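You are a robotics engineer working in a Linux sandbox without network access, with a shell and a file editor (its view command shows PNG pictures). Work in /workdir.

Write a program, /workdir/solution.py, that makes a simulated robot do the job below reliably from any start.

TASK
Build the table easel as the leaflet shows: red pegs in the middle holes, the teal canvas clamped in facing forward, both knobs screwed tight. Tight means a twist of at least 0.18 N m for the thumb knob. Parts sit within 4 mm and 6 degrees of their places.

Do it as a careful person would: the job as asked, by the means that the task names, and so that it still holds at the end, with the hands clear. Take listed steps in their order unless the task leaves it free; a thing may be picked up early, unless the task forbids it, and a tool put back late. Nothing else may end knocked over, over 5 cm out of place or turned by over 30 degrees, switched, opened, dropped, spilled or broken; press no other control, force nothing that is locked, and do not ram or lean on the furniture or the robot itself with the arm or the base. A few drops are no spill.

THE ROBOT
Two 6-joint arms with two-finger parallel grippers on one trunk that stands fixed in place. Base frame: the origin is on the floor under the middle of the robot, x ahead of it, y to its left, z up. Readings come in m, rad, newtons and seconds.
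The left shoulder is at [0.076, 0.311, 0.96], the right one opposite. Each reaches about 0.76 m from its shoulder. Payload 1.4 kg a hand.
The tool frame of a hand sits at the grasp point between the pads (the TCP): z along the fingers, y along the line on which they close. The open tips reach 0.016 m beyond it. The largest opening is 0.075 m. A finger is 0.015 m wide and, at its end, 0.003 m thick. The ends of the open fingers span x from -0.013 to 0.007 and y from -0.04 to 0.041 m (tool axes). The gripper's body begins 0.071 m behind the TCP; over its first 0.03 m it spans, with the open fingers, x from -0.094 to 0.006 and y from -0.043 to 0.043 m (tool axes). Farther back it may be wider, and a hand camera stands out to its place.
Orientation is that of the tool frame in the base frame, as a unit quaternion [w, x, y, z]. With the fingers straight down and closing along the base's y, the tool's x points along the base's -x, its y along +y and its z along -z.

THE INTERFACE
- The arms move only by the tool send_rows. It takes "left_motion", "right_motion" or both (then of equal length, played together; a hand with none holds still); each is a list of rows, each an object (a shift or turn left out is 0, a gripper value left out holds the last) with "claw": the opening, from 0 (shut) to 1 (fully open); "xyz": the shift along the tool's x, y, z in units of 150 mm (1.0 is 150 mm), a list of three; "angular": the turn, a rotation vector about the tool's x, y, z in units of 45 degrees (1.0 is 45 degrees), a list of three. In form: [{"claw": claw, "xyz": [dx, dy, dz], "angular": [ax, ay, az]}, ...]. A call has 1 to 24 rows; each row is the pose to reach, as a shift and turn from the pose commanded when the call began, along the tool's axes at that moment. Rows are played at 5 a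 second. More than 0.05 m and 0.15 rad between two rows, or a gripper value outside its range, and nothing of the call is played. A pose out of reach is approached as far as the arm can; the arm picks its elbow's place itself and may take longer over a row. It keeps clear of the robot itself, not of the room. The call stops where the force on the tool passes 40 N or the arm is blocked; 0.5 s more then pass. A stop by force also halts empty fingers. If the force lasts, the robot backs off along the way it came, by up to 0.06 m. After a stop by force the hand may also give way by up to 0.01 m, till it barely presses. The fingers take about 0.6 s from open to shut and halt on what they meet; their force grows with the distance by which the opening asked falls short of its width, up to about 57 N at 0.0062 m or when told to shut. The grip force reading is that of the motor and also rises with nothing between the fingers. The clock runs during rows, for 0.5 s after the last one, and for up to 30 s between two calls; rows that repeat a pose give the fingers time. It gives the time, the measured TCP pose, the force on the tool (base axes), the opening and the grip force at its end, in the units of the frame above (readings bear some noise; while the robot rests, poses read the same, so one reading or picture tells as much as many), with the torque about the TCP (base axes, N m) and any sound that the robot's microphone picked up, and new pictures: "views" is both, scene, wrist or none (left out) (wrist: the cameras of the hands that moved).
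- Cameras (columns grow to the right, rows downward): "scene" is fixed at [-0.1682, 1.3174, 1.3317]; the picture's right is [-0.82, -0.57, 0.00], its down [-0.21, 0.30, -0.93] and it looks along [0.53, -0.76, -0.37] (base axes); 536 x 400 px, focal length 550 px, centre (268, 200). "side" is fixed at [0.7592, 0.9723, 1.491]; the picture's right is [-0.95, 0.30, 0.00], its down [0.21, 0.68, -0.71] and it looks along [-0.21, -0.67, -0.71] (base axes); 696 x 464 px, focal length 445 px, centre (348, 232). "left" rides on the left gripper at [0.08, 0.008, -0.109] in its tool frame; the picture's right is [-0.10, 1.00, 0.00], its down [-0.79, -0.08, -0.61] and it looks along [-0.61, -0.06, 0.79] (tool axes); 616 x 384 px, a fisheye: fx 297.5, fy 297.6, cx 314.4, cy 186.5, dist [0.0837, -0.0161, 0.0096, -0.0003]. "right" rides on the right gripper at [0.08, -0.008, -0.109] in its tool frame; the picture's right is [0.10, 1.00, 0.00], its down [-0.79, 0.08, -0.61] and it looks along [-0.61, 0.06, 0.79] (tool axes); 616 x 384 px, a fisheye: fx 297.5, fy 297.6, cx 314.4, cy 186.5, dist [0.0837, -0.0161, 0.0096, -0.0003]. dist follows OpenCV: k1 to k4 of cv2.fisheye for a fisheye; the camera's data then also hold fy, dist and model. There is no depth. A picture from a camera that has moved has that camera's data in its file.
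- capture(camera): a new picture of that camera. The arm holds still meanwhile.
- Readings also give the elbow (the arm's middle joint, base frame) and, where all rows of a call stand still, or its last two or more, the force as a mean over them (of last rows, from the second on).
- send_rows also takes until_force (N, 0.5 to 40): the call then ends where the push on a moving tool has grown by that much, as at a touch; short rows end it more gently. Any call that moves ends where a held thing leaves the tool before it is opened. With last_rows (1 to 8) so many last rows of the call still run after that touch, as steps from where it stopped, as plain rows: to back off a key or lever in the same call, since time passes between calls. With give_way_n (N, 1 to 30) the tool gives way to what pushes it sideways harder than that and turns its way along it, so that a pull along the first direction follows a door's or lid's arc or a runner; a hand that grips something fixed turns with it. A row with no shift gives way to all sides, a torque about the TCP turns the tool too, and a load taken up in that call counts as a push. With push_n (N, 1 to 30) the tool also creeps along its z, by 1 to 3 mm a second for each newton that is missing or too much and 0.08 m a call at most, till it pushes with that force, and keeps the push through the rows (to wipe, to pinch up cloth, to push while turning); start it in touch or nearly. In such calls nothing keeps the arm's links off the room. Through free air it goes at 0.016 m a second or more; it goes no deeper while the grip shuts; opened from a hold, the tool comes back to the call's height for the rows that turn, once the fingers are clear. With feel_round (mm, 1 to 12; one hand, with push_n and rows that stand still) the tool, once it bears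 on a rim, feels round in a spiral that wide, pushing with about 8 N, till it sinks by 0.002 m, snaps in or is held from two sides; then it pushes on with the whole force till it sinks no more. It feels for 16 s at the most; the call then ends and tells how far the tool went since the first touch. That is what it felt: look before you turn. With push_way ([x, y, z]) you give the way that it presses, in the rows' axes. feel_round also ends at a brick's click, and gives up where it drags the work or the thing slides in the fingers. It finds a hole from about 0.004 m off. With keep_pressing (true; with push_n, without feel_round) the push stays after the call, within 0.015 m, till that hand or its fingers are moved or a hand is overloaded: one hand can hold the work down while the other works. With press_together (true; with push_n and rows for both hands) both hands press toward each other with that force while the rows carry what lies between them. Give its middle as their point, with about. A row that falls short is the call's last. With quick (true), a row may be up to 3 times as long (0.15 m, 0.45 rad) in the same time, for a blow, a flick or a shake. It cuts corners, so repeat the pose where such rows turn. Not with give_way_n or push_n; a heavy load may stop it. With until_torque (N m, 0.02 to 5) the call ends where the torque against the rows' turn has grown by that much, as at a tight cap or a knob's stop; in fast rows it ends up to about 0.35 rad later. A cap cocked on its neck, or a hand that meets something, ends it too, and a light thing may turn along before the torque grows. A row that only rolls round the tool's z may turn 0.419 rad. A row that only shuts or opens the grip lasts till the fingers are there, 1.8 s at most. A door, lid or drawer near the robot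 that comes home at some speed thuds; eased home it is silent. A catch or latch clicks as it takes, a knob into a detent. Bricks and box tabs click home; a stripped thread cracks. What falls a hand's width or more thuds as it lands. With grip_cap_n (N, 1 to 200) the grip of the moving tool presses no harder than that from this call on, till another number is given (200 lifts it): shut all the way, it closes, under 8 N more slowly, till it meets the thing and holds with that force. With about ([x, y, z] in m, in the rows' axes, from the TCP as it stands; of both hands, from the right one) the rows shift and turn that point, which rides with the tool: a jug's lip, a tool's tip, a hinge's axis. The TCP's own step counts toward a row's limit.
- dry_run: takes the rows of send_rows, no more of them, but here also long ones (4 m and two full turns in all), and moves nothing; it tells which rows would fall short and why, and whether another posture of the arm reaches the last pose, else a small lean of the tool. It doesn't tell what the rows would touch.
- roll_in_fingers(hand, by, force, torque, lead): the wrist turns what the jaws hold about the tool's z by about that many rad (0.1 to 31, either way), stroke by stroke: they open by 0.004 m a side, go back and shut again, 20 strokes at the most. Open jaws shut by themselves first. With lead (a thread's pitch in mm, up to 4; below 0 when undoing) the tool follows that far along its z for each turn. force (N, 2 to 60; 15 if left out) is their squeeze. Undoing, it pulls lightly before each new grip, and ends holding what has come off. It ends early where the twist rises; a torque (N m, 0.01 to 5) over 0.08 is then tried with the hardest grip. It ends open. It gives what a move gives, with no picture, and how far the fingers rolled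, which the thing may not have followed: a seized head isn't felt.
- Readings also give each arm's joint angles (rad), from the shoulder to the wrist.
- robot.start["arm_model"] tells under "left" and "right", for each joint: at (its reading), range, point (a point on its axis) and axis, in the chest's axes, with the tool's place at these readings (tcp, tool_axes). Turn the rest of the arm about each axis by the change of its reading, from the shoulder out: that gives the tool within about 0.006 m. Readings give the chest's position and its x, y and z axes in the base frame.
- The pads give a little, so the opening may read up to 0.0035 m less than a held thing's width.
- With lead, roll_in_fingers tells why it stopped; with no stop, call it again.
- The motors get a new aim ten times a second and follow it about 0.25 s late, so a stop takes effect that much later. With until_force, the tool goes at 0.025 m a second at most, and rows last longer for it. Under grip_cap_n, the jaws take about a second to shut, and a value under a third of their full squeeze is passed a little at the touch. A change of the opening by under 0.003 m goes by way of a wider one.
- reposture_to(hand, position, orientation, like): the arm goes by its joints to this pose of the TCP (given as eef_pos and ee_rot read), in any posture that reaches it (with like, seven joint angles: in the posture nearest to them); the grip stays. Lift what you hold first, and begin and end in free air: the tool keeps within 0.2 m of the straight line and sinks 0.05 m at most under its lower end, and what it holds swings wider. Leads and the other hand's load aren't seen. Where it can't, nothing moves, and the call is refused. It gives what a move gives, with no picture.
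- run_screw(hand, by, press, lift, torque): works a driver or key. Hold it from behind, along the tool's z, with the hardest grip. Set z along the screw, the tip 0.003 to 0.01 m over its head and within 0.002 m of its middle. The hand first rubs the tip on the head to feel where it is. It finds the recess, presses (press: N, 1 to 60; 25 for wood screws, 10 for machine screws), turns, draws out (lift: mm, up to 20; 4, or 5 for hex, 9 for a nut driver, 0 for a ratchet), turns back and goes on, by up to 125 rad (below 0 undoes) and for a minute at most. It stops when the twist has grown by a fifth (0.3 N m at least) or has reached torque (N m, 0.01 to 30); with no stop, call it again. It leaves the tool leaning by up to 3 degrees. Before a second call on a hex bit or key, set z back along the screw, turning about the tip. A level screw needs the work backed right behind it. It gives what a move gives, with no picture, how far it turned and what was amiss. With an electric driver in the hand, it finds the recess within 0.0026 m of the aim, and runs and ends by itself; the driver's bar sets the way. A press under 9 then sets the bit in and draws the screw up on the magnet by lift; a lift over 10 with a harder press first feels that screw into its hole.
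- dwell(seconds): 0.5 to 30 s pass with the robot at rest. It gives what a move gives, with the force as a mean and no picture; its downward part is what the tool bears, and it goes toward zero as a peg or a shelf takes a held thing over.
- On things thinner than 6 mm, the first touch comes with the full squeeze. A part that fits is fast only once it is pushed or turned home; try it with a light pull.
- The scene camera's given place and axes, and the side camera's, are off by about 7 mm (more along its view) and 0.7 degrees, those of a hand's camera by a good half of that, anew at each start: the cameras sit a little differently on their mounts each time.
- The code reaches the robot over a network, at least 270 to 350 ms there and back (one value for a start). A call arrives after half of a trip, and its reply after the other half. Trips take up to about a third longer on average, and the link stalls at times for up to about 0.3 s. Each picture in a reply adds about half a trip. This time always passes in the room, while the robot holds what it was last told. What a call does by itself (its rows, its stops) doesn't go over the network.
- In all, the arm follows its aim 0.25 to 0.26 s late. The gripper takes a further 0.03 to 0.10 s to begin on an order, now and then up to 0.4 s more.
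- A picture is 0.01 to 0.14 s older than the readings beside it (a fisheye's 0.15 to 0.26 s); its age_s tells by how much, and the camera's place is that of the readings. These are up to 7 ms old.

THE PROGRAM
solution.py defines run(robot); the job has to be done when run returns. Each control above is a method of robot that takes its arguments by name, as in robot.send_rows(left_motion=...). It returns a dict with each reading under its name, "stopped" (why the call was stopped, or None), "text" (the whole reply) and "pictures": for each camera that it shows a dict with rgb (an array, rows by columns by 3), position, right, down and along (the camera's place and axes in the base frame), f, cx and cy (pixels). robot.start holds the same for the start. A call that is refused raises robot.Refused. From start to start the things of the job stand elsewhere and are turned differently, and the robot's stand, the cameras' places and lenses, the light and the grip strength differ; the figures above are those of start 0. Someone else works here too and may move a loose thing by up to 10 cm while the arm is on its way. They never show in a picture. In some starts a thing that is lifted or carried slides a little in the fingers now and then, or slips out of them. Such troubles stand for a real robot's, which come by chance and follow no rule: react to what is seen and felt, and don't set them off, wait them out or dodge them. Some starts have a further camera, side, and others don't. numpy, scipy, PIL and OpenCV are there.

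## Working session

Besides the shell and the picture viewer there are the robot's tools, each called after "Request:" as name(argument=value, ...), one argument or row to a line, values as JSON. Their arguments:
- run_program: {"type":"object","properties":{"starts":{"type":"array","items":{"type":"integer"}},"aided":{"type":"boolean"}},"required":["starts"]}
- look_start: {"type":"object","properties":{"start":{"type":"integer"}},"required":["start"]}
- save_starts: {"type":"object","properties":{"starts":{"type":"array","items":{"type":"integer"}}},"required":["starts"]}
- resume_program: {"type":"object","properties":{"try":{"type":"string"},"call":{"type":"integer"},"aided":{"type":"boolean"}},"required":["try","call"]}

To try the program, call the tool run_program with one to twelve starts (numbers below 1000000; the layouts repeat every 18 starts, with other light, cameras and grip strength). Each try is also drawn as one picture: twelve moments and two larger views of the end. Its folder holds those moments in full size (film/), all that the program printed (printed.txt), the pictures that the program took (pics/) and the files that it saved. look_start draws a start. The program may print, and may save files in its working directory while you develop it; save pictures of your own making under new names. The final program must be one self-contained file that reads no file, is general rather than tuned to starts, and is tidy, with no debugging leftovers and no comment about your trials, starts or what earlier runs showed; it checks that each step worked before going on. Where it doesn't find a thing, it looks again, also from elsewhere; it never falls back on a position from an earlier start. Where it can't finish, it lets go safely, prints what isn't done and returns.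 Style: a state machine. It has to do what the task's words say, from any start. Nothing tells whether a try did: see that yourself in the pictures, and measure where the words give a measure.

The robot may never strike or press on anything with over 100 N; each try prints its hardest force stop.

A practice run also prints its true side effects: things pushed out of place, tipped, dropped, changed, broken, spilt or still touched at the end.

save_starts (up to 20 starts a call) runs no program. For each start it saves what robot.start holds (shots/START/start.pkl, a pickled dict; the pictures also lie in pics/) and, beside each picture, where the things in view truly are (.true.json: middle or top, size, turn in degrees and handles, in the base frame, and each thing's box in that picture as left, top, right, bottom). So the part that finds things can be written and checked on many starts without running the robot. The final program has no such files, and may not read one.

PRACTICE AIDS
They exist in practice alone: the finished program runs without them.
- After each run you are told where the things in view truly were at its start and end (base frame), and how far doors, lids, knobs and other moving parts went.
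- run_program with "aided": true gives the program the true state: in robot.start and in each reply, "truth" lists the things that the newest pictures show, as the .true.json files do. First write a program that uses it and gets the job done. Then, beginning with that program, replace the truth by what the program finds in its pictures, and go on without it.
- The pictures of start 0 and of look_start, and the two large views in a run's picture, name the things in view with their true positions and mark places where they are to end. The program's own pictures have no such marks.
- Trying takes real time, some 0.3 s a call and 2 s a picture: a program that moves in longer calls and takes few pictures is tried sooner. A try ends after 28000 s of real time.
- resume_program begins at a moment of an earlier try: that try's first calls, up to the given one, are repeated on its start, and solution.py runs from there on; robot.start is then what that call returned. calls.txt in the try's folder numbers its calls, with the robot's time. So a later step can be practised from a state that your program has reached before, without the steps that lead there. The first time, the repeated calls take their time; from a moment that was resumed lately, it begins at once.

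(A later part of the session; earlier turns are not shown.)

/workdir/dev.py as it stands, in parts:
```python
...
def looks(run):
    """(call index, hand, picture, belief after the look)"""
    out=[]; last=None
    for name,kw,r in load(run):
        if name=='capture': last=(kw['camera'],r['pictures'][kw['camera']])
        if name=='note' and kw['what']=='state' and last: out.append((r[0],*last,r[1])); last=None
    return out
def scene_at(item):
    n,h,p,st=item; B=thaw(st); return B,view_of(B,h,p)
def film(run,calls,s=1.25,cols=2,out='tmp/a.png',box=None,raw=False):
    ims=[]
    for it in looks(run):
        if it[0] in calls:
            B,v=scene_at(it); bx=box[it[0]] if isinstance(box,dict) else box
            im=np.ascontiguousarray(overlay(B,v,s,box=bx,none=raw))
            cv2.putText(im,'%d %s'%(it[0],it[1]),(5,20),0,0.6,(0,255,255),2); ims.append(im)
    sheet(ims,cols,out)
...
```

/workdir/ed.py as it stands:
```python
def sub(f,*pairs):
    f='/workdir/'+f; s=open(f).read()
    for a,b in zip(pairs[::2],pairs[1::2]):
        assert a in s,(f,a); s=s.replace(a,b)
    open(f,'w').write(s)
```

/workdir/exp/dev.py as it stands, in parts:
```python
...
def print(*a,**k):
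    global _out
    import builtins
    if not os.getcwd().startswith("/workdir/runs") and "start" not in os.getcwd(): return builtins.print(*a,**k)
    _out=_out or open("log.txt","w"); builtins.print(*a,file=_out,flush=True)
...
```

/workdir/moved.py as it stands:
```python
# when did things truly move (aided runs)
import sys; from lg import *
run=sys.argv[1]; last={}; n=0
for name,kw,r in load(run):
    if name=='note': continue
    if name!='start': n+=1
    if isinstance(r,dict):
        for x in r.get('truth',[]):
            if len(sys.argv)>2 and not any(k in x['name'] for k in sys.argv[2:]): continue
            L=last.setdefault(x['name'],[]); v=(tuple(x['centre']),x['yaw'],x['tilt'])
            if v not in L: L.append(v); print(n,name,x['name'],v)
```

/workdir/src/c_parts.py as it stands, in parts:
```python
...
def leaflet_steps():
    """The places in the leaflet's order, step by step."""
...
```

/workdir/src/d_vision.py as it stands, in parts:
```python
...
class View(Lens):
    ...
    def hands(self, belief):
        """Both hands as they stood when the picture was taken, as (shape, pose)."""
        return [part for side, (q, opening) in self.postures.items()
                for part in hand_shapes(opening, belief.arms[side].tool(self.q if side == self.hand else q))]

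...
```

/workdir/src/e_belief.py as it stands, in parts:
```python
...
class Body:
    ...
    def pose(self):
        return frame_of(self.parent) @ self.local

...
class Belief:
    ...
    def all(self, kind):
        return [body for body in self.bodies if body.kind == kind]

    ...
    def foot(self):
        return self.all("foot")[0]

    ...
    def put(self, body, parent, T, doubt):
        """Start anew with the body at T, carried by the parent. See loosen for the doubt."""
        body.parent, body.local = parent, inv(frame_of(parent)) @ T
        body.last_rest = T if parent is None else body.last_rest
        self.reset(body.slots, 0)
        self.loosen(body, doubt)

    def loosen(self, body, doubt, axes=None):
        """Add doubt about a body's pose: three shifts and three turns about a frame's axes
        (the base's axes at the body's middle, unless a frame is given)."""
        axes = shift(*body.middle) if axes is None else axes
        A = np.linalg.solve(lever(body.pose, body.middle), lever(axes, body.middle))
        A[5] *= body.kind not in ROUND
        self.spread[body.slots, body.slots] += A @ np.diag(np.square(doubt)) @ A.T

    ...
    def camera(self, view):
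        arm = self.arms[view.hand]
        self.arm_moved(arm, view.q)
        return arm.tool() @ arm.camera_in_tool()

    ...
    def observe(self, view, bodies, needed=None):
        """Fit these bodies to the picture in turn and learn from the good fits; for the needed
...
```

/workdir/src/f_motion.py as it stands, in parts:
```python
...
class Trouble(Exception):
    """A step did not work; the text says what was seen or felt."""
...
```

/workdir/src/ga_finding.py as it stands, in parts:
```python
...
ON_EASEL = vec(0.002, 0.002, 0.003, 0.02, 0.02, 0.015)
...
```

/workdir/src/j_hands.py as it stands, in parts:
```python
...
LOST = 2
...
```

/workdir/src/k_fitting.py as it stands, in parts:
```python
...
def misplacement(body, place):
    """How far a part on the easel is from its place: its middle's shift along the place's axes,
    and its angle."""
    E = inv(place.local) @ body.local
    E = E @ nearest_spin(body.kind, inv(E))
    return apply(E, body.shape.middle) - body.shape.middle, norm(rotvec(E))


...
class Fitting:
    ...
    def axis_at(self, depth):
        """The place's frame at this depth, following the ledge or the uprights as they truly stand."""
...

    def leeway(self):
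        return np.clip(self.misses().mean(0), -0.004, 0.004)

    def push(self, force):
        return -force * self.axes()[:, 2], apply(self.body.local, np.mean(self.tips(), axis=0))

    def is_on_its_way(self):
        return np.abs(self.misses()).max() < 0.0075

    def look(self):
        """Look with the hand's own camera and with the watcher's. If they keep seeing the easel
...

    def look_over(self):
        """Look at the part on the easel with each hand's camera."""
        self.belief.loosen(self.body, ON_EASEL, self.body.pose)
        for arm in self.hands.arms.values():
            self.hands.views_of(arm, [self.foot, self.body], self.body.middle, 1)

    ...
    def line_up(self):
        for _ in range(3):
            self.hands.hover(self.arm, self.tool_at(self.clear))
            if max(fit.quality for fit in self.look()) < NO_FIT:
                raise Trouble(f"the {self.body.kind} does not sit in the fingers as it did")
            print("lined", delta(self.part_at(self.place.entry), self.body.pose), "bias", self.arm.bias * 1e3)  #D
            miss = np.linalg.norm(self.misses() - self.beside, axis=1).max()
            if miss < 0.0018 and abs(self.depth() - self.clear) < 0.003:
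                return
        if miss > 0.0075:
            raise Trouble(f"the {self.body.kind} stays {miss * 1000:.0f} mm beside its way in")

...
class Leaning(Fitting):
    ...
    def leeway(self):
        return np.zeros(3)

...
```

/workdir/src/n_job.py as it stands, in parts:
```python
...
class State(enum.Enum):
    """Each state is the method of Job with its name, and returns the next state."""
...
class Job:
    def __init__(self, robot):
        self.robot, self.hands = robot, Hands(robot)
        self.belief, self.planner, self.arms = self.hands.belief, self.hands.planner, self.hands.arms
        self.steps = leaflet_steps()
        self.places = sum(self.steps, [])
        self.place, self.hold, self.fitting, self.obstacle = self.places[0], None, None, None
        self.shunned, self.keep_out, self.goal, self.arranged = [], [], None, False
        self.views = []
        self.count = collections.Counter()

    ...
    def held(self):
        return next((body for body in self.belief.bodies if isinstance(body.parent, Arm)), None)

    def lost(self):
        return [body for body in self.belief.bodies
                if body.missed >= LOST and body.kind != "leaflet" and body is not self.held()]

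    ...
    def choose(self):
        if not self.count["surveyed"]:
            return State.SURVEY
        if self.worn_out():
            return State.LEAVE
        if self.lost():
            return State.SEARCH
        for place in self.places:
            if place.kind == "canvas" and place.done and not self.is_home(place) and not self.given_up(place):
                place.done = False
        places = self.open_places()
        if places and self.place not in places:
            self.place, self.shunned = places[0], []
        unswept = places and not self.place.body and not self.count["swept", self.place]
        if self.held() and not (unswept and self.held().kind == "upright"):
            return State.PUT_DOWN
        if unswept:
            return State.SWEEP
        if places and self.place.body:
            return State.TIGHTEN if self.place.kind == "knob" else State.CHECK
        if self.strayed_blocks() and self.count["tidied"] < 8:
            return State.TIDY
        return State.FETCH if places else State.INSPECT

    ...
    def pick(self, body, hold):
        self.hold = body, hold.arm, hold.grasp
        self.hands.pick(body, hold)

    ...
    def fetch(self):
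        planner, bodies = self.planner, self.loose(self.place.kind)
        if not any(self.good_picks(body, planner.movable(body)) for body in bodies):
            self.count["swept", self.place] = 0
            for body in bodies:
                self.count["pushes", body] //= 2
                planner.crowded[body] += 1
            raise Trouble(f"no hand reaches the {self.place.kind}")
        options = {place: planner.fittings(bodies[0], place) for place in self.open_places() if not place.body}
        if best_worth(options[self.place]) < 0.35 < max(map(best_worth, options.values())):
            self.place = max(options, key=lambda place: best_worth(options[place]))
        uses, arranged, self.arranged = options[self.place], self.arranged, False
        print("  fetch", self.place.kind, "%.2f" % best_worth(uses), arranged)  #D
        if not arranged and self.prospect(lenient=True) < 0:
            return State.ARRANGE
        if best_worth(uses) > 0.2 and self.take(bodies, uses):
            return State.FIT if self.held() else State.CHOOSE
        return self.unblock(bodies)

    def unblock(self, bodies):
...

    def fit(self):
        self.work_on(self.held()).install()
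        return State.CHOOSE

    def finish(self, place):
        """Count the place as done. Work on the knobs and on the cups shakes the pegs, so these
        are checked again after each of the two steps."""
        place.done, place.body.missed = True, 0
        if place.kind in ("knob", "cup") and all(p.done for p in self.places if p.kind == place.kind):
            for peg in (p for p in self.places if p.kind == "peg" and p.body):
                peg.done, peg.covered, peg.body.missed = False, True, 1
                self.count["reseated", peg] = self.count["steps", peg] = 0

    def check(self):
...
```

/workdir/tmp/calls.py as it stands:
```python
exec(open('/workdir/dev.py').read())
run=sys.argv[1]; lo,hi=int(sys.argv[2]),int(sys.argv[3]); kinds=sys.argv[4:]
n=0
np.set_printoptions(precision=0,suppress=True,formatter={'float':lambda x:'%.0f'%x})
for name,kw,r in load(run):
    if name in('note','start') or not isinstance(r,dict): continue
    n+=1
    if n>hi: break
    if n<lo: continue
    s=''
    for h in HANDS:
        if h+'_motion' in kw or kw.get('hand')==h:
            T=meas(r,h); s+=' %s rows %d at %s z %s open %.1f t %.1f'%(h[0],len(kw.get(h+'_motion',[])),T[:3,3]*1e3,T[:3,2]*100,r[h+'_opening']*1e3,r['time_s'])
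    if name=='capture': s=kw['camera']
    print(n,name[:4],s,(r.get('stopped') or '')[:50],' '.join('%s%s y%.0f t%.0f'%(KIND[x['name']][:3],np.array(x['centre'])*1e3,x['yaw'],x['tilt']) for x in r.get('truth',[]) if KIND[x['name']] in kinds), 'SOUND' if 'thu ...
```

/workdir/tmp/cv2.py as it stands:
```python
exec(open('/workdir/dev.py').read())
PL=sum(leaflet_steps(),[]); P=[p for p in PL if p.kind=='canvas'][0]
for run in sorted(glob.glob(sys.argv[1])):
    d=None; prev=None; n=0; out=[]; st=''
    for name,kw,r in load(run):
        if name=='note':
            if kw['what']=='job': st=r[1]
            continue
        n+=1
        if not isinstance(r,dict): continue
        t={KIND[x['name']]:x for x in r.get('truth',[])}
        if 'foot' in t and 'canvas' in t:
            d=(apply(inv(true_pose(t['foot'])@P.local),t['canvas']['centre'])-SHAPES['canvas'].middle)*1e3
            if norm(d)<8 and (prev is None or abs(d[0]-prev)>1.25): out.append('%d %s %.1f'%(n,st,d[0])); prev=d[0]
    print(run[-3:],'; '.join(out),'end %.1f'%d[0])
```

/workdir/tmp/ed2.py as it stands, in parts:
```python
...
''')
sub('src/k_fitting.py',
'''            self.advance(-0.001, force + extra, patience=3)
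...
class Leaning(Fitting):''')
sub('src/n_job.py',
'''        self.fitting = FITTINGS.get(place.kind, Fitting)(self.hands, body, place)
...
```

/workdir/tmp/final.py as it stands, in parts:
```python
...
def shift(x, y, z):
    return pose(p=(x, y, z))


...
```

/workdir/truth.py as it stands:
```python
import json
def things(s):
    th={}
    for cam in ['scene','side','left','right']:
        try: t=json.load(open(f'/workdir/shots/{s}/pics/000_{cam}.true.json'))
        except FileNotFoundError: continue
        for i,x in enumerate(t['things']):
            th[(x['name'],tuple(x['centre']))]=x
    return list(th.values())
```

```bash
cd /workdir; export OMP_NUM_THREADS=1 OPENBLAS_NUM_THREADS=1; mv tmp/cv2.py tmp/cvx.py; rm -rf tmp/__pycache__; python3 tmp/cvx.py 'runs/026_*'; cat > tmp/v1.py <<'E'
from dev import *
film('runs/026_start162',[1126,1129,1131,1132,1160,1165],s=1.0,cols=3)
E
PYTHONPATH=$PYTHONPATH:/workdir python3 tmp/v1.py;  PYTHONPATH=$PYTHONPATH:/workdir python3 tmp/calls.py runs/026_start162 1123 1134 foot | cut -c1-150
```

```text
148 400 FETCH -1.9; 407 FETCH 0.7 end 0.3
158 549 FETCH -2.7; 576 FETCH -1.3; 1274 ARRANGE 0.4; 1297 ARRANGE -2.5 end -2.5
159 607 FETCH 1.8; 634 CHECK 0.0; 700 FETCH -1.8; 1212 FETCH -0.5; 1250 RECOVER -1.9; 1261 ARRANGE 0.1; 1262 ARRANGE -1.2; 1263 ARRANGE 0.2; 1345 CHECK 1.9; 1381 CHECK -0.4 end -0.8
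160 397 FETCH 1.6; 412 FETCH -1.8; 427 FETCH 0.1; 451 RECOVER 1.7; 565 FETCH -0.2 end -1.2
161 292 FETCH 0.8; 707 TIGHTEN 2.3; 777 FETCH 0.8 end 1.1
162 425 FETCH -2.4; 428 FETCH -0.7; 429 FETCH 3.4; 435 FETCH -0.7; 741 TIGHTEN -2.1; 881 TIGHTEN -0.2; 934 TIGHTEN -1.6; 1135 FETCH -3.8; 1141 FETCH -2.4; 1142 FETCH -3.8 end -3.8
165 359 FETCH 0.6 end 1.1
167  end 228.7
168 323 FETCH -1.2; 523 TIGHTEN -2.6; 705 TIGHTEN -0.6 end -1.6
170  end 190.8
172 341 FETCH -0.6; 650 ARRANGE -2.1; 687 CHECK -0.8; 692 CHECK 0.6; 720 CHECK -0.8 end -0.4
174 466 FETCH 0.2; 631 TIGHTEN -1.1; 895 TIGHTEN 0.6; 897 TIGHTEN -0.7; 1063 FETCH 0.6 end 0.6
1123 send  r rows 6 at [555 5 818] z [69 43 -58] open 36.2 t 2588.9  foo[493 205 769] y131 t0 
1124 capt right  foo[493 205 769] y131 t0 
1125 send  r rows 19 at [565 133 920] z [13 87 -48] open 36.2 t 2594.3  foo[493 205 769] y131 t0 
1126 capt right  foo[493 205 769] y131 t0 
1127 send  l rows 24 at [443 121 875] z [82 52 -26] open 74.8 t 2601.6  foo[493 205 769] y131 t0 
1128 send  l rows 1 at [443 121 875] z [82 52 -26] open 74.8 t 2602.7  foo[493 205 769] y131 t0 
1129 capt left  foo[493 205 769] y131 t0 
1130 send  r rows 10 at [566 136 907] z [13 87 -48] open 36.2 t 2606.2  foo[493 205 769] y131 t0 
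1131 capt right  foo[493 205 769] y131 t0 
1132 capt left  foo[493 205 769] y131 t0 
1133 send  r rows 7 at [568 132 893] z [12 86 -49] open 36.2 t 2609.8  foo[493 205 769] y131 t0 
1134 capt right  foo[493 205 769] y131 t0 
```

View /workdir/tmp/a.png

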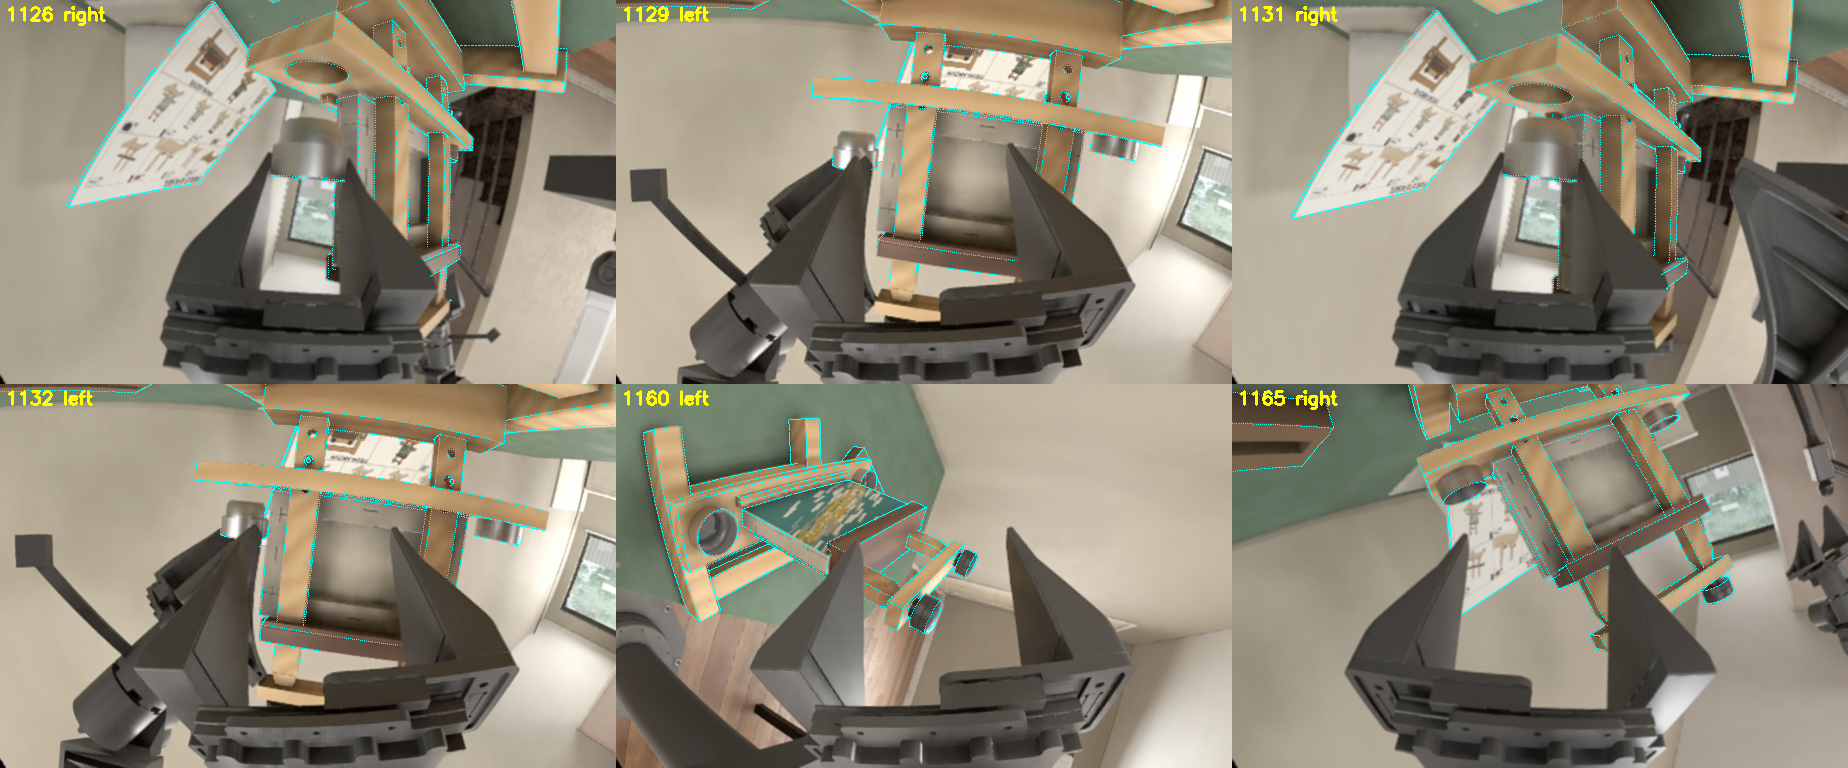

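```bash
cd /workdir; export OMP_NUM_THREADS=1 OPENBLAS_NUM_THREADS=1; python3 - <<'E'
from ed import sub
sub('src/k_fitting.py','''    def look_over(self):
        """Look at the part on the easel with each hand's camera."""
        self.belief.loosen(self.body, ON_EASEL, self.body.pose)
''','''    def look_over(self, doubt=ON_EASEL):
        """Look at the part on the easel with each hand's camera."""
        self.belief.loosen(self.body, doubt, self.body.pose)
''','''    def leeway(self):
        return np.zeros(3)
''','''    def leeway(self):
        return np.zeros(3)

    def look_over(self, doubt=ON_EASEL):
        """Once the clamp is down and the rail is on, the canvas can only have slid sideways."""
        if self.belief.all("rail")[0].parent is self.foot:
            aside, doubt = misplacement(self.body, self.place)[0][0], (0.003, 0.001, 0.0005, 0.01, 0.003, 0.01)
            self.belief.put(self.body, self.foot, self.axis_at(-0.0007) @ shift(aside, 0.0005, 0), np.zeros(6))
        super().look_over(doubt)
''')
sub('src/n_job.py','''        """Count the place as done. Work on the knobs and on the cups shakes the pegs, so these
        are checked again after each of the two steps."""
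        place.done, place.body.missed = True, 0
        if place.kind in ("knob", "cup") and all(p.done for p in self.places if p.kind == place.kind):
            for peg in (p for p in self.places if p.kind == "peg" and p.body):
                peg.done, peg.covered, peg.body.missed = False, True, 1
                self.count["reseated", peg] = self.count["steps", peg] = 0
''','''        """Count the place as done. Work on the knobs and on the cups shakes the pegs, and that on
        the cups may shift the canvas, so these are checked again afterwards."""
        place.done, place.body.missed = True, 0
        shaken_kinds = {"knob": ("peg",), "cup": ("peg", "canvas")}.get(place.kind, ())
        if all(p.done for p in self.places if p.kind == place.kind):
            for again in (p for p in self.places if p.kind in shaken_kinds and p.body):
                again.done, again.covered, again.body.missed = False, again.kind == "peg", 1
                self.count["reseated", again] = self.count["steps", again] = 0
''')
E
cat > tmp/v2.py <<'E'
from dev import *
PL=sum(leaflet_steps(),[]); P=[p for p in PL if p.kind=='canvas'][0]
for s in (162,148,161,165,168,174):
    L=looks('runs/026_start%d'%s)[-2:]
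    for it in L:
        B,v=scene_at(it); c=B.all('canvas')[0]; m0=misplacement(c,P)[0]
        B.put(c,B.foot,B.foot.pose@P.local@shift(m0[0],0.0005,-0.0007),np.zeros(6)); B.loosen(c,(0.003, 0.001, 0.0005, 0.01, 0.003, 0.01),c.pose)
        f=B.observe(v,[B.foot]+B.all('ledge')+B.all('upright')+[c],c)[c]
        print(s,it[0],m0*1e3,misplacement(c,P)[0]*1e3,'%.2f/%d'%(f.quality,f.lines))
E
PYTHONPATH=$PYTHONPATH:/workdir python3 tmp/v2.py; grep -n "Trouble\|entered\|^== FIT\|poke \|^== PUT" runs/026_start159/log.txt | cut -c1-170
```

```text
162 1160 [  -0.8    0.0    1.5] [  -3.1    1.0   -0.7] 0.73/69
162 1165 [  -0.7    0.0    1.4] [  -0.7    0.5   -0.7] 0.00/0
148 988 [   0.7    0.5   -0.9] [  -0.0    1.5   -0.8] 0.87/71
148 991 [   0.6    0.5   -0.9] [   0.6    1.1   -0.9] 0.81/16
161 848 [   1.2    0.2   -0.3] [   0.8    0.9   -0.6] 0.81/101
161 852 [   1.2    0.3   -0.3] [   0.3    1.0   -0.4] 0.71/85
165 968 [   0.4    0.4   -0.6] [   1.0    0.4   -0.5] 0.69/64
165 971 [   0.4    0.4   -0.6] [  -0.3    0.9   -0.7] 0.68/77
168 830 [  -1.3   -0.7   -1.3] [  -2.3    0.5   -0.7] 0.79/12
168 834 [  -1.4   -0.7   -1.3] [  -1.0    0.9   -0.7] 0.65/52
174 1122 [   0.4   -0.0   -0.7] [   1.0    0.2   -0.5] 0.82/96
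174 1126 [   0.4    0.0   -0.7] [   0.0    1.2   -0.3] 0.70/71
74:Trouble while trying to pick up the next part: no hand can bring the upright to its place
126:== FIT upright 0 call 76 t 177 cpu 37
200:Trouble while trying to put the held part into its place: the upright does not go into its place
203:== FIT upright 0 call 160 t 382 cpu 42
280:Trouble while trying to put the held part into its place: the upright does not go into its place
297:== PUT_DOWN upright 0 call 258 t 627 cpu 52
310:== FIT upright 0 call 274 t 657 cpu 53
327:  entered upright 0 [  -0.3   -1.1]
353:== FIT upright 1 call 312 t 730 cpu 58
417:  entered upright 3 [   1.7    0.3]
458:== FIT peg 2 call 428 t 995 cpu 72
469:  entered peg 0 [   0.1   -0.5]
506:== FIT peg 3 call 477 t 1103 cpu 78
520:  entered peg 0 [   0.1    0.6]
558:== FIT ledge 4 call 529 t 1210 cpu 83
575:  entered ledge 0 [   1.2    0.4]
624:== FIT canvas 5 call 590 t 1341 cpu 88
726:Trouble while trying to pick up the next part: the clamp is not where it was
776:== FIT clamp 6 call 683 t 1543 cpu 102
794:  entered clamp 0 [   0.6    1.2]
828:== FIT rail 7 call 727 t 1636 cpu 106
842:  entered rail 0 [   1.2   -0.1]
876:== FIT knob 8 call 763 t 1706 cpu 110
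890:  entered knob 0 [   0.5   -0.3]
1031:== FIT knob 9 call 1011 t 2260 cpu 116
1042:  entered knob 0 [   0.2    0.4]
1148:== FIT cup 11 call 1192 t 2695 cpu 125
1159:  entered cup 0 [  -1.1    0.5]
1216:Trouble while trying to pick up the next part: no hand can bring the cup to its place
1249:== FIT cup 10 call 1277 t 2878 cpu 143
1266:  entered cup 0 [   0.2    0.2]
1310:  poke left 26 0.75 4.3 [([0.452, 0.146, 0.826], -165.0, 94), ([0.548, 0.173, 0.827], -162.0, 83)]
1329:  poke left 26 0.68 3.1 [([0.452, 0.146, 0.826], -166.0, 95), ([0.55, 0.169, 0.827], -162.0, 78)]
1342:  poke left 26 0.71 3.2 [([0.455, 0.133, 0.827], -160.0, 90), ([0.55, 0.162, 0.827], -159.0, 78)]
1355:  poke left 26 0.78 4.3 [([0.458, 0.121, 0.828], -153.0, 85), ([0.551, 0.156, 0.827], -157.0, 78)]
```

```bash
cd /workdir; export OMP_NUM_THREADS=1 OPENBLAS_NUM_THREADS=1; sed -n '117,158p' runs/026_start159/log.txt | cut -c1-140; cat > tmp/v1.py <<'E'
from dev import *
film('runs/026_start159',range(76,101),s=1.0,cols=3)
E
PYTHONPATH=$PYTHONPATH:/workdir python3 tmp/v1.py;
```

```text
== FETCH upright 0 call 66 t 157 cpu 36
  fetch upright 0.90 True
  take upright 1.14 left 5 skew 0 
  look l 68 foo 0.08/162 lea 0.95/27 led 0.97/169 upr 0.96/110 upr 0.99/170
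  look l 70 foo 0.07/157 lea 1.00/22 led 0.97/168 upr 0.95/107 upr 0.98/171
  grip miss [   1.0    0.5    0.2    0.0    0.2   -0.0]
  opening 18.9
  look l 76 foo 0.04/164 lea 0.91/22 led 0.98/164 upr 0.95/124 upr 0.93/112
  in hand change [   0.1   -0.6   -0.0    0.0   -0.2   -0.1]
== FIT upright 0 call 76 t 177 cpu 37
  look l 78 foo 0.08/90 upr 0.94/109 can 0.88/25 can 0.83/83 cla 0.31/57
  look r 81 foo 0.47/170 lea 0.54/94 upr 0.59/67 upr 0.88/102
  look l 83 foo 0.12/106 upr 0.95/95 can 0.78/37 can 0.82/86 cla 0.28/48
  look r 84 foo 0.10/166 lea 0.55/94 upr 0.37/60 upr 0.89/96
lined [   0.5   -2.7    6.2    0.5   -0.0   -0.2] bias [   1.2    1.6   -2.0    2.3   -2.8   -3.1]
  look l 86 foo 0.08/95 upr 0.93/96 can 0.80/30 can 0.83/86 cla 0.32/48
  look r 87 foo 0.10/172 lea 0.53/93 upr 0.33/62 upr 0.91/97
lined [   2.5   -1.8    8.8    0.1   -0.6   -0.2] bias [   1.9    2.5    0.3    0.3   -3.7   -0.8]
  look l 89 foo 0.10/100 upr 0.90/95 can 0.74/39 can 0.83/79 cla 0.32/47
  look r 90 foo 0.09/167 lea 0.53/93 upr 0.33/62 upr 0.90/100
lined [   0.1   -1.6    3.5   -0.1    0.5   -0.1] bias [   1.8   -0.3    2.5   -2.3   -3.0    0.4]
 in [  -0.3    1.5   35.3    0.2   -0.2    0.1]
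 adv 31.3 [   0.5    0.3   35.0   -0.2    0.0    0.1]
 adv 31.0 [   1.0    0.1   34.6   -0.3   -0.2    0.2]
 ring 1.5 [   1.9   -0.1   36.8    0.1   -1.3    0.1]
 ring 2.5 [   1.4   -0.4   36.6   -0.1   -1.2   -0.0]
 ring 3.5 [   0.4   -1.6   36.6   -0.5   -1.2    0.2]
 ring 4.5 [   0.3   -2.3   36.5   -0.2   -1.4    0.2]
 ring 2.0 [   2.3   -1.4   36.4    0.1   -1.5   -0.1]
 ring 3.0 [   1.5   -1.3   36.2   -0.2   -1.6    0.2]
  look r 102 foo 0.46/167 lea 0.52/94 upr 0.40/50 upr 0.80/117 cla 1.00/17
  look l 104 foo 0.12/102 upr 0.96/96 can 0.80/34 can 0.82/84 cla 0.30/46
  look r 105 foo 0.09/180 lea 0.51/93 upr 0.36/41 upr 0.81/116 cla 1.00/16
lined [   3.2    1.0    8.5    0.2   -0.1    0.2] bias [   1.5   -0.2    4.5   -3.6   -3.0    0.1]
  look l 107 foo 0.12/103 upr 0.96/95 can 0.74/36 can 0.83/85 cla 0.32/44
  look r 108 foo 0.09/178 lea 0.52/94 upr 0.40/41 upr 0.79/117 cla 0.98/16
lined [   1.5   -0.3    5.5   -0.1   -0.0   -0.0] bias [   1.5   -0.0    3.9   -2.5   -3.3   -0.7]
 in [   1.6    0.1   35.8   -0.0   -0.2    0.2]
 adv 31.8 [   1.9   -0.4   34.9   -0.5   -0.4    0.0]
 adv 30.9 [   1.9   -0.6   34.7   -0.7   -0.5    0.1]
 ring 1.5 [   0.7   -1.2   36.5   -0.2   -1.1   -0.1]
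 ring 2.5 [   0.5   -1.8   36.7   -0.3   -1.2    0.1]
```

View /workdir/tmp/a.png

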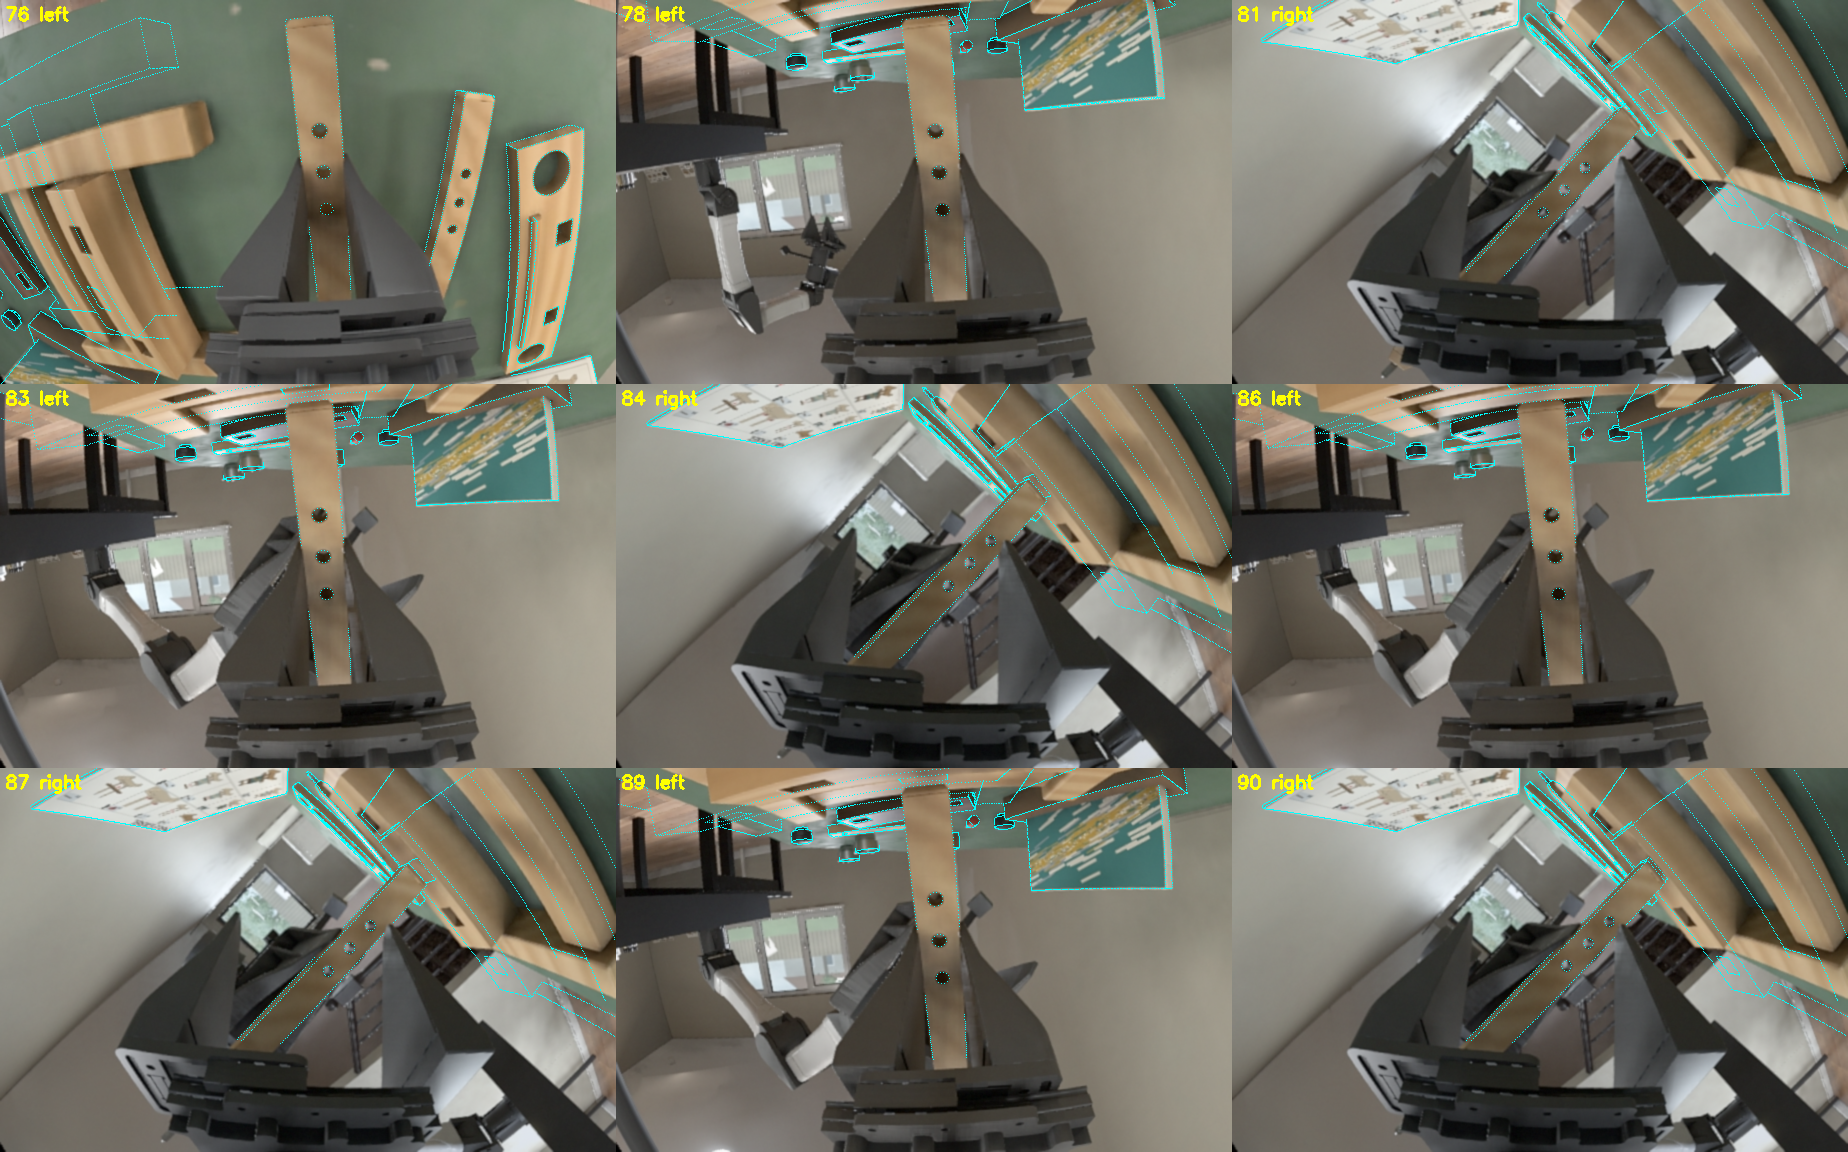

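```bash
cd /workdir; export OMP_NUM_THREADS=1 OPENBLAS_NUM_THREADS=1; python3 - <<'E'
from ed import sub
sub('src/k_fitting.py','''                raise Trouble(f"the {self.body.kind} does not sit in the fingers as it did")
''','''                raise Trouble(f"the {self.body.kind} does not sit in the fingers as it did")
            if self.foot.missed >= LOST:
                raise Trouble("the easel is not where it was")
''')
sub('src/n_job.py','''        if self.lost():
            return State.SEARCH
''','''        if self.held() and self.held() is self.due and self.belief.foot.missed < LOST:
            return State.FIT
        if self.lost():
            return State.SEARCH
''','''            return State.FIT if self.held() else State.CHOOSE
''','''            self.due = self.held()
            return State.CHOOSE
''','''    def fit(self):
''','''    def fit(self):
        self.due = None
''','''                return State.FIT
        return State.CHOOSE
''','''                self.due = body
        return State.CHOOSE
''','''        self.views = []
        self.count''','''        self.views, self.due = [], None
        self.count''','''        self.hold = body, hold.arm, hold.grasp
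        self.hands.pick''','''        self.hold, self.due = (body, hold.arm, hold.grasp), None
        self.hands.pick''')
E
sed -n '104,116p' runs/026_start159/log.txt | cut -c1-140; python3 moved.py runs/026_start159 | grep foot | head -20 | tail -8;  sed -n '353,378p;405,418p' runs/026_start159/log.txt | cut -c1-140;
```

```text
  slid [  -1.5    0.9    0.1    0.1   -0.0   -0.3] [  -2.6  -23.4   35.0    9.3   15.2  -24.9]
  look l 54 foo 0.75/224 can 0.95/73 can 0.78/52 cla 0.35/80
  easel at [  -7.8    3.6    0.0    0.0   -0.1   -0.5]
  slide left 82 2 of 2
  look l 56 foo 0.83/203 lea 0.74/96 led 0.88/132 upr 0.87/138 upr 0.96/137 can 0.96/38 can 0.79/36 cla 0.72/93
  look l 58 foo 0.84/203 lea 0.72/86 led 0.86/121 upr 0.92/127 upr 0.98/141 can 0.93/37 can 0.81/36 cla 0.70/83
  grip miss [  -1.2   -0.3   -0.2    0.0   -0.2   -0.2]
  opening 37.8
  slid [  -5.1   -2.1    0.2    0.3    1.2    3.4] [  -3.6   -0.3    8.2   -1.0  -15.0  -27.7]
  slid [  -5.2   -1.6    0.1    0.1    0.9    1.4] [  -7.7   -4.4   16.3    2.1  -21.9  -39.6]
  look l 66 foo 0.84/206 lea 0.70/105 led 0.93/99 upr 0.93/120 upr 0.94/109 can 0.93/42 can 0.65/27 cla 0.76/138 rai 0.94/33
  easel at [  -4.9   -3.4    0.2    0.0   -0.0    2.0]
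== CHOOSE upright 0 call 66 t 157 cpu 36
44 send_rows easel foot ((0.483, 0.205, 0.77), -115.0, 0)
45 send_rows easel foot ((0.493, 0.203, 0.77), -125.0, 0)
46 send_rows easel foot ((0.499, 0.202, 0.77), -135.0, 0)
47 send_rows easel foot ((0.498, 0.202, 0.77), -145.0, 1)
48 send_rows easel foot ((0.497, 0.2, 0.77), -155.0, 0)
49 send_rows easel foot ((0.499, 0.192, 0.77), -165.0, 0)
52 send_rows easel foot ((0.499, 0.192, 0.769), -165.0, 0)
61 send_rows easel foot ((0.499, 0.192, 0.769), -170.0, 0)
== FIT upright 1 call 312 t 730 cpu 58
  look l 315 upr 0.91/120 upr 0.97/113 can 0.84/45
  look r 318 foo 0.80/121 lea 0.56/36 upr 0.88/178 upr 0.79/129 can 0.94/10
  look l 320 upr 0.90/120 upr 0.92/118 can 0.84/54
  look r 321 foo 0.82/114 lea 0.56/26 upr 0.86/171 upr 0.78/129 can 0.94/10
lined [   0.0   -2.3    8.0    0.2    0.1   -0.2] bias [   2.0    5.2   -3.5    7.7   -1.2  -10.7]
  look l 323 upr 0.90/120 upr 0.91/120 can 0.82/52
  look r 324 foo 0.82/113 lea 0.63/25 upr 0.85/170 upr 0.78/129 can 0.94/9
lined [   1.2   -1.6    6.4    0.1   -0.3   -0.1] bias [   3.0    4.8   -2.1    4.7   -2.2   -7.4]
  look l 326 upr 0.86/120 upr 0.94/125 can 0.82/55
  look r 327 foo 0.83/112 lea 0.63/24 upr 0.87/169 upr 0.79/129 can 0.94/9
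lined [   2.1   -1.5    3.0    0.2    0.1    0.2] bias [   3.4    3.8   -2.4   10.6   -2.9  -12.2]
 in [   1.3    0.3   38.5   -0.1   -0.5    0.0]
 adv 34.5 [   2.7   -0.1   38.1   -0.5   -0.7    0.1]
 adv 34.1 [   2.9   -0.3   38.1   -0.9   -0.2    0.5]
 ring 1.5 [   3.1   -1.7   39.1   -0.7   -1.6    0.7]
 ring 2.5 [   3.7   -1.0   39.1   -0.5   -1.9    0.6]
 ring 3.5 [   4.8   -1.5   39.2   -0.9   -2.2    0.6]
 ring 4.5 [   5.1   -1.6   39.5   -0.7   -2.8    0.5]
 ring 2.0 [   3.0   -1.4   39.3   -0.6   -1.7    0.2]
 ring 3.0 [   4.9   -2.0   39.1   -0.7   -2.4    0.5]
  look r 339 foo 0.71/102 lea 0.64/80 upr 0.94/90 upr 0.95/43 can 0.85/43
  look l 341 upr 0.88/119 upr 0.95/124 can 0.82/53
  look r 342 foo 0.78/105 lea 0.63/82 upr 0.94/91 upr 0.93/42 can 0.85/44
lined [   0.8   -0.6    5.9   -0.3   -0.2    0.3] bias [   3.3    5.0   -4.5   12.1   -2.8  -12.5]
 in [   3.6   -1.0   38.9   -0.6   -0.4    0.3]
  look r 373 foo 0.84/127 lea 0.86/29 upr 0.69/126 upr 0.71/68 can 0.96/6 can 0.87/37
  look l 375 upr 0.88/116 upr 0.95/126 can 0.83/54
  look r 376 foo 0.84/126 lea 0.84/25 upr 0.73/127 upr 0.67/70 can 0.89/6 can 0.88/36
lined [   3.3   -1.2    3.8    0.0    0.1   -0.2] bias [   2.7    3.8   -1.3   13.5   -4.0  -15.5]
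  look l 378 upr 0.90/115 upr 0.95/127 can 0.82/54
  look r 379 foo 0.84/124 lea 0.90/25 upr 0.81/126 upr 0.73/70 can 0.93/6 can 0.87/36
lined [  -0.7   -1.7    4.3   -0.2    0.1   -0.1] bias [   2.9    2.9   -2.1   10.9   -3.7  -12.1]
 in [  -3.1    1.6   30.8    0.6    0.4   -0.2]
 adv 27.8 [  -3.1    1.4   19.1    1.1    0.3   -0.4]
  look l 382 foo 0.90/64 upr 0.89/97 upr 0.97/124 can 0.83/46
  look r 383 foo 0.84/122 lea 0.82/34 upr 0.69/109 upr 0.73/64 can 0.88/6 can 0.87/36
seen [  -1.7   -0.3   18.0    1.1   -0.1   -0.3] [([0.599, 0.21, 0.888], -173.0, 13), ([0.5, 0.194, 0.905], -174.0, 13)]
  entered upright 3 [   1.7    0.3]
 adv 13.0 [  -2.7    1.1    9.4    0.9    0.2   -0.3]
```

```bash
cd /workdir; sed -n '452,500p' runs/026_start158/log.txt | cut -c1-130; grep -n "Trouble\|  take \|^== PUT" runs/026_start174/log.txt | cut -c1-150
```

```text
  look l 351 foo 0.01/17 lea 0.66/105 led 0.83/190 upr 0.94/40 can 0.79/61
  look r 352 foo 0.12/36 led 0.91/120 upr 0.00/55 upr 0.03/119 cla 1.00/11
  look r 353 foo 0.12/35 led 0.90/120 upr 0.00/53 upr 0.03/120 cla 1.00/10
lined [   4.5    2.1    2.5   -0.1   -0.3   -0.4] bias [   1.9   -4.2    2.1   -3.8    2.4   -2.6]
  look l 355 foo 0.01/14 lea 0.66/108 led 0.83/190 upr 0.91/47 can 0.81/61
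  look r 356 foo 0.03/28 led 0.92/120 upr 0.00/51 upr 0.03/120 cla 1.00/10
  look r 357 foo 0.03/28 led 0.91/120 upr 0.00/50 upr 0.03/120 cla 1.00/10
lined [   2.2   -2.0    5.1    0.1   -0.6    3.3] bias [   1.4   -2.3   -0.6   -0.8    2.7   -1.7]
 in [   4.4    1.0  191.6    0.3    0.6    0.3]
 adv 187.6 [   4.1    1.0  191.4    0.3    0.7    0.3]
 adv 187.4 [   2.7    1.7  191.4    0.2    0.4    0.1]
 ring 1.5 [   4.6    5.5  192.7    0.6    0.7   -0.3]
 ring 2.5 [   6.0    5.5  192.2    0.7    0.8    0.0]
 ring 3.5 [  10.4    4.9  192.3    0.4    0.3   -0.4]
 ring 4.5 [   8.5    4.3  192.1    0.7    0.6   -0.1]
 ring 2.0 [   8.2    2.8  191.7    0.6    0.5   -0.2]
 ring 3.0 [   8.1    4.2  192.3    0.7    0.7   -0.0]
  look r 369 foo 0.10/93 lea 0.44/100 led 0.96/122 upr 0.04/111 upr 0.04/142 can 0.86/18 can 0.73/57
  look l 371 foo 0.03/15 lea 0.71/106 led 0.76/191 upr 0.62/16 upr 0.92/52 can 0.82/61
  look r 372 foo 0.12/93 lea 0.46/98 led 0.95/118 upr 0.04/108 upr 0.04/141 can 0.86/16 can 0.71/57
lined [   6.1    1.3    4.2   -0.2   -0.7    2.3] bias [   1.1   -2.7   -0.7   -1.6    2.9   -1.2]
  look l 374 foo 0.01/15 lea 0.74/104 led 0.79/191 upr 0.42/13 upr 0.70/47 can 0.83/62
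  look r 375 foo 0.29/102 lea 0.54/89 led 0.96/123 upr 0.09/103 upr 0.81/132 can 0.86/11 can 0.74/56
lined [  31.7   -0.7    4.2   -0.1   -2.0    9.1] bias [   1.5   -4.4    1.1   -2.7    2.3   -1.9]
  look l 377 foo 0.13/9 lea 0.62/62 led 0.79/191 upr 0.00/10 upr 0.78/31 can 0.83/62
  look r 378 foo 0.24/99 lea 0.67/76 led 0.94/154 upr 0.11/94 upr 0.83/137 can 0.85/9 can 0.77/55
lined [  -1.0   -4.9    4.6    0.2   -0.9    3.0] bias [   1.8   -3.0   -0.1   -3.2    3.5   -1.7]
Trouble while trying to put the held part into its place: the ledge stays 8 mm beside its way in
   at line_up:2671 < enter:2719 < install:2772 < fit:3761
== RECOVER ledge 4 call 378 t 912 cpu 87
== FIT ledge 4 call 379 t 917 cpu 87
  look l 383 foo 0.05/8 lea 0.63/71 led 0.77/192 upr 0.83/48 can 0.84/59
  look r 386 lea 0.66/52 led 0.93/137 upr 0.02/51 upr 0.64/53
  look l 388 foo 0.04/8 lea 0.63/68 led 0.76/190 upr 0.73/41 can 0.84/61
  look r 389 lea 0.71/51 led 0.95/128 upr 0.03/51 upr 0.65/51
lined [   0.7    0.7    2.8   -0.3   -0.6    0.3] bias [   1.1   -3.4    3.4   -4.9    0.1   -1.1]
  look l 391 foo 0.08/8 lea 0.62/70 led 0.73/191 upr 0.19/29 upr 0.77/34 can 0.82/61
  look r 392 lea 0.64/51 led 0.97/129 upr 0.03/51 upr 0.63/51
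lined [  -0.1   -0.6    3.1   -0.2   -0.4    0.0] bias [   0.7   -5.1    4.6   -6.6    1.1   -0.5]
  look l 394 foo 0.08/8 lea 0.62/69 led 0.73/190 upr 0.79/33 can 0.83/61
  look r 395 lea 0.71/51 led 0.94/129 upr 0.03/51 upr 0.59/51
lined [   0.5   -1.7    3.8   -0.3   -0.4    0.1] bias [  -0.2   -5.5    5.2   -8.3    0.9   -0.7]
 in [   6.1    4.2  184.1   -0.2   -0.3   -0.2]
 adv 180.1 [   6.4    4.7  176.8   -0.2   -0.5   -0.1]
 adv 170.4 [   5.0    1.6  168.4   -0.2   -0.4   -0.0]
 adv 158.1 [   1.0    1.7  168.5    0.5    1.5    0.3]
 adv 164.5 [   3.8    3.7  169.5    0.1    0.5   -0.0]
  look l 401 foo 0.01/13 lea 0.61/68 led 0.74/179 upr 0.86/32 upr 0.65/47 can 0.68/21 can 0.65/65
  look r 402 lea 0.59/59 led 0.92/130 upr 0.08/36 upr 0.82/32
74:  take upright 1.29 left 31 skew 0 
82:Trouble while trying to put the held part into its place: the jaws are empty: the upright has slipped out
121:  take upright 1.35 left 5 skew 0 
162:  take upright 1.34 left 19 skew 0 
199:  take peg 0.92 right 4 skew 0 [ 391.1 -219.5  747.0]
211:  take peg 1.13 left 2 skew 0 
228:Trouble while trying to pick up the next part: the peg is not where it was
246:  take peg 1.04 right 5 skew 0 
290:  take peg 0.97 left 13 skew 0 [ 367.2 -178.2  747.0]
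302:  take peg 1.17 right 2 skew 0 
398:  take ledge 0.88 left 81 skew 0 [ 507.7  465.7  740.0]
410:  take ledge 1.14 left 110 skew 0 
475:  take canvas 0.93 right 14 skew -16 
479:Trouble while trying to pick up the next part: the fingers stop 7 mm from their place on the canvas
485:  take canvas 0.58 right 14 skew -16 
489:Trouble while trying to pick up the next part: the fingers stop 7 mm from their place on the canvas
528:  take canvas 0.23 right 14 skew -16 
532:Trouble while trying to pick up the next part: the fingers stop 6 mm from their place on the canvas
568:  take canvas -0.12 right 14 skew -16 
605:  take clamp 0.70 left 64 skew 0 [ 378.1  119.3  740.0]
618:  take clamp 0.90 left 20 skew 0 
663:  take rail 0.98 left 15 skew 0 
706:  take knob 1.33 left 9 skew 0 
821:  take knob 1.07 right 7 skew 0 [ 600.6  -84.6  740.0]
834:  take knob 1.27 left 11 skew 0 
952:  take cup 0.60 right 3 skew 0 [ 468.1 -107.4  740.0]
965:  take cup 0.81 left 6 skew 0 
970:Trouble while trying to pick up the next part: the jaws are empty: the cup has slipped out
988:  take cup 0.56 right 3 skew 0 [ 371.1 -215.2  740.0]
992:Trouble while trying to pick up the next part: the fingers stop 7 mm from their place on the cup
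999:  take cup 0.62 right 0 skew 0 [ 383.7 -145.1  740.0]
1012:  take cup 0.81 left 6 skew 0 
1057:  take cup 1.32 left 9 skew 0 
```

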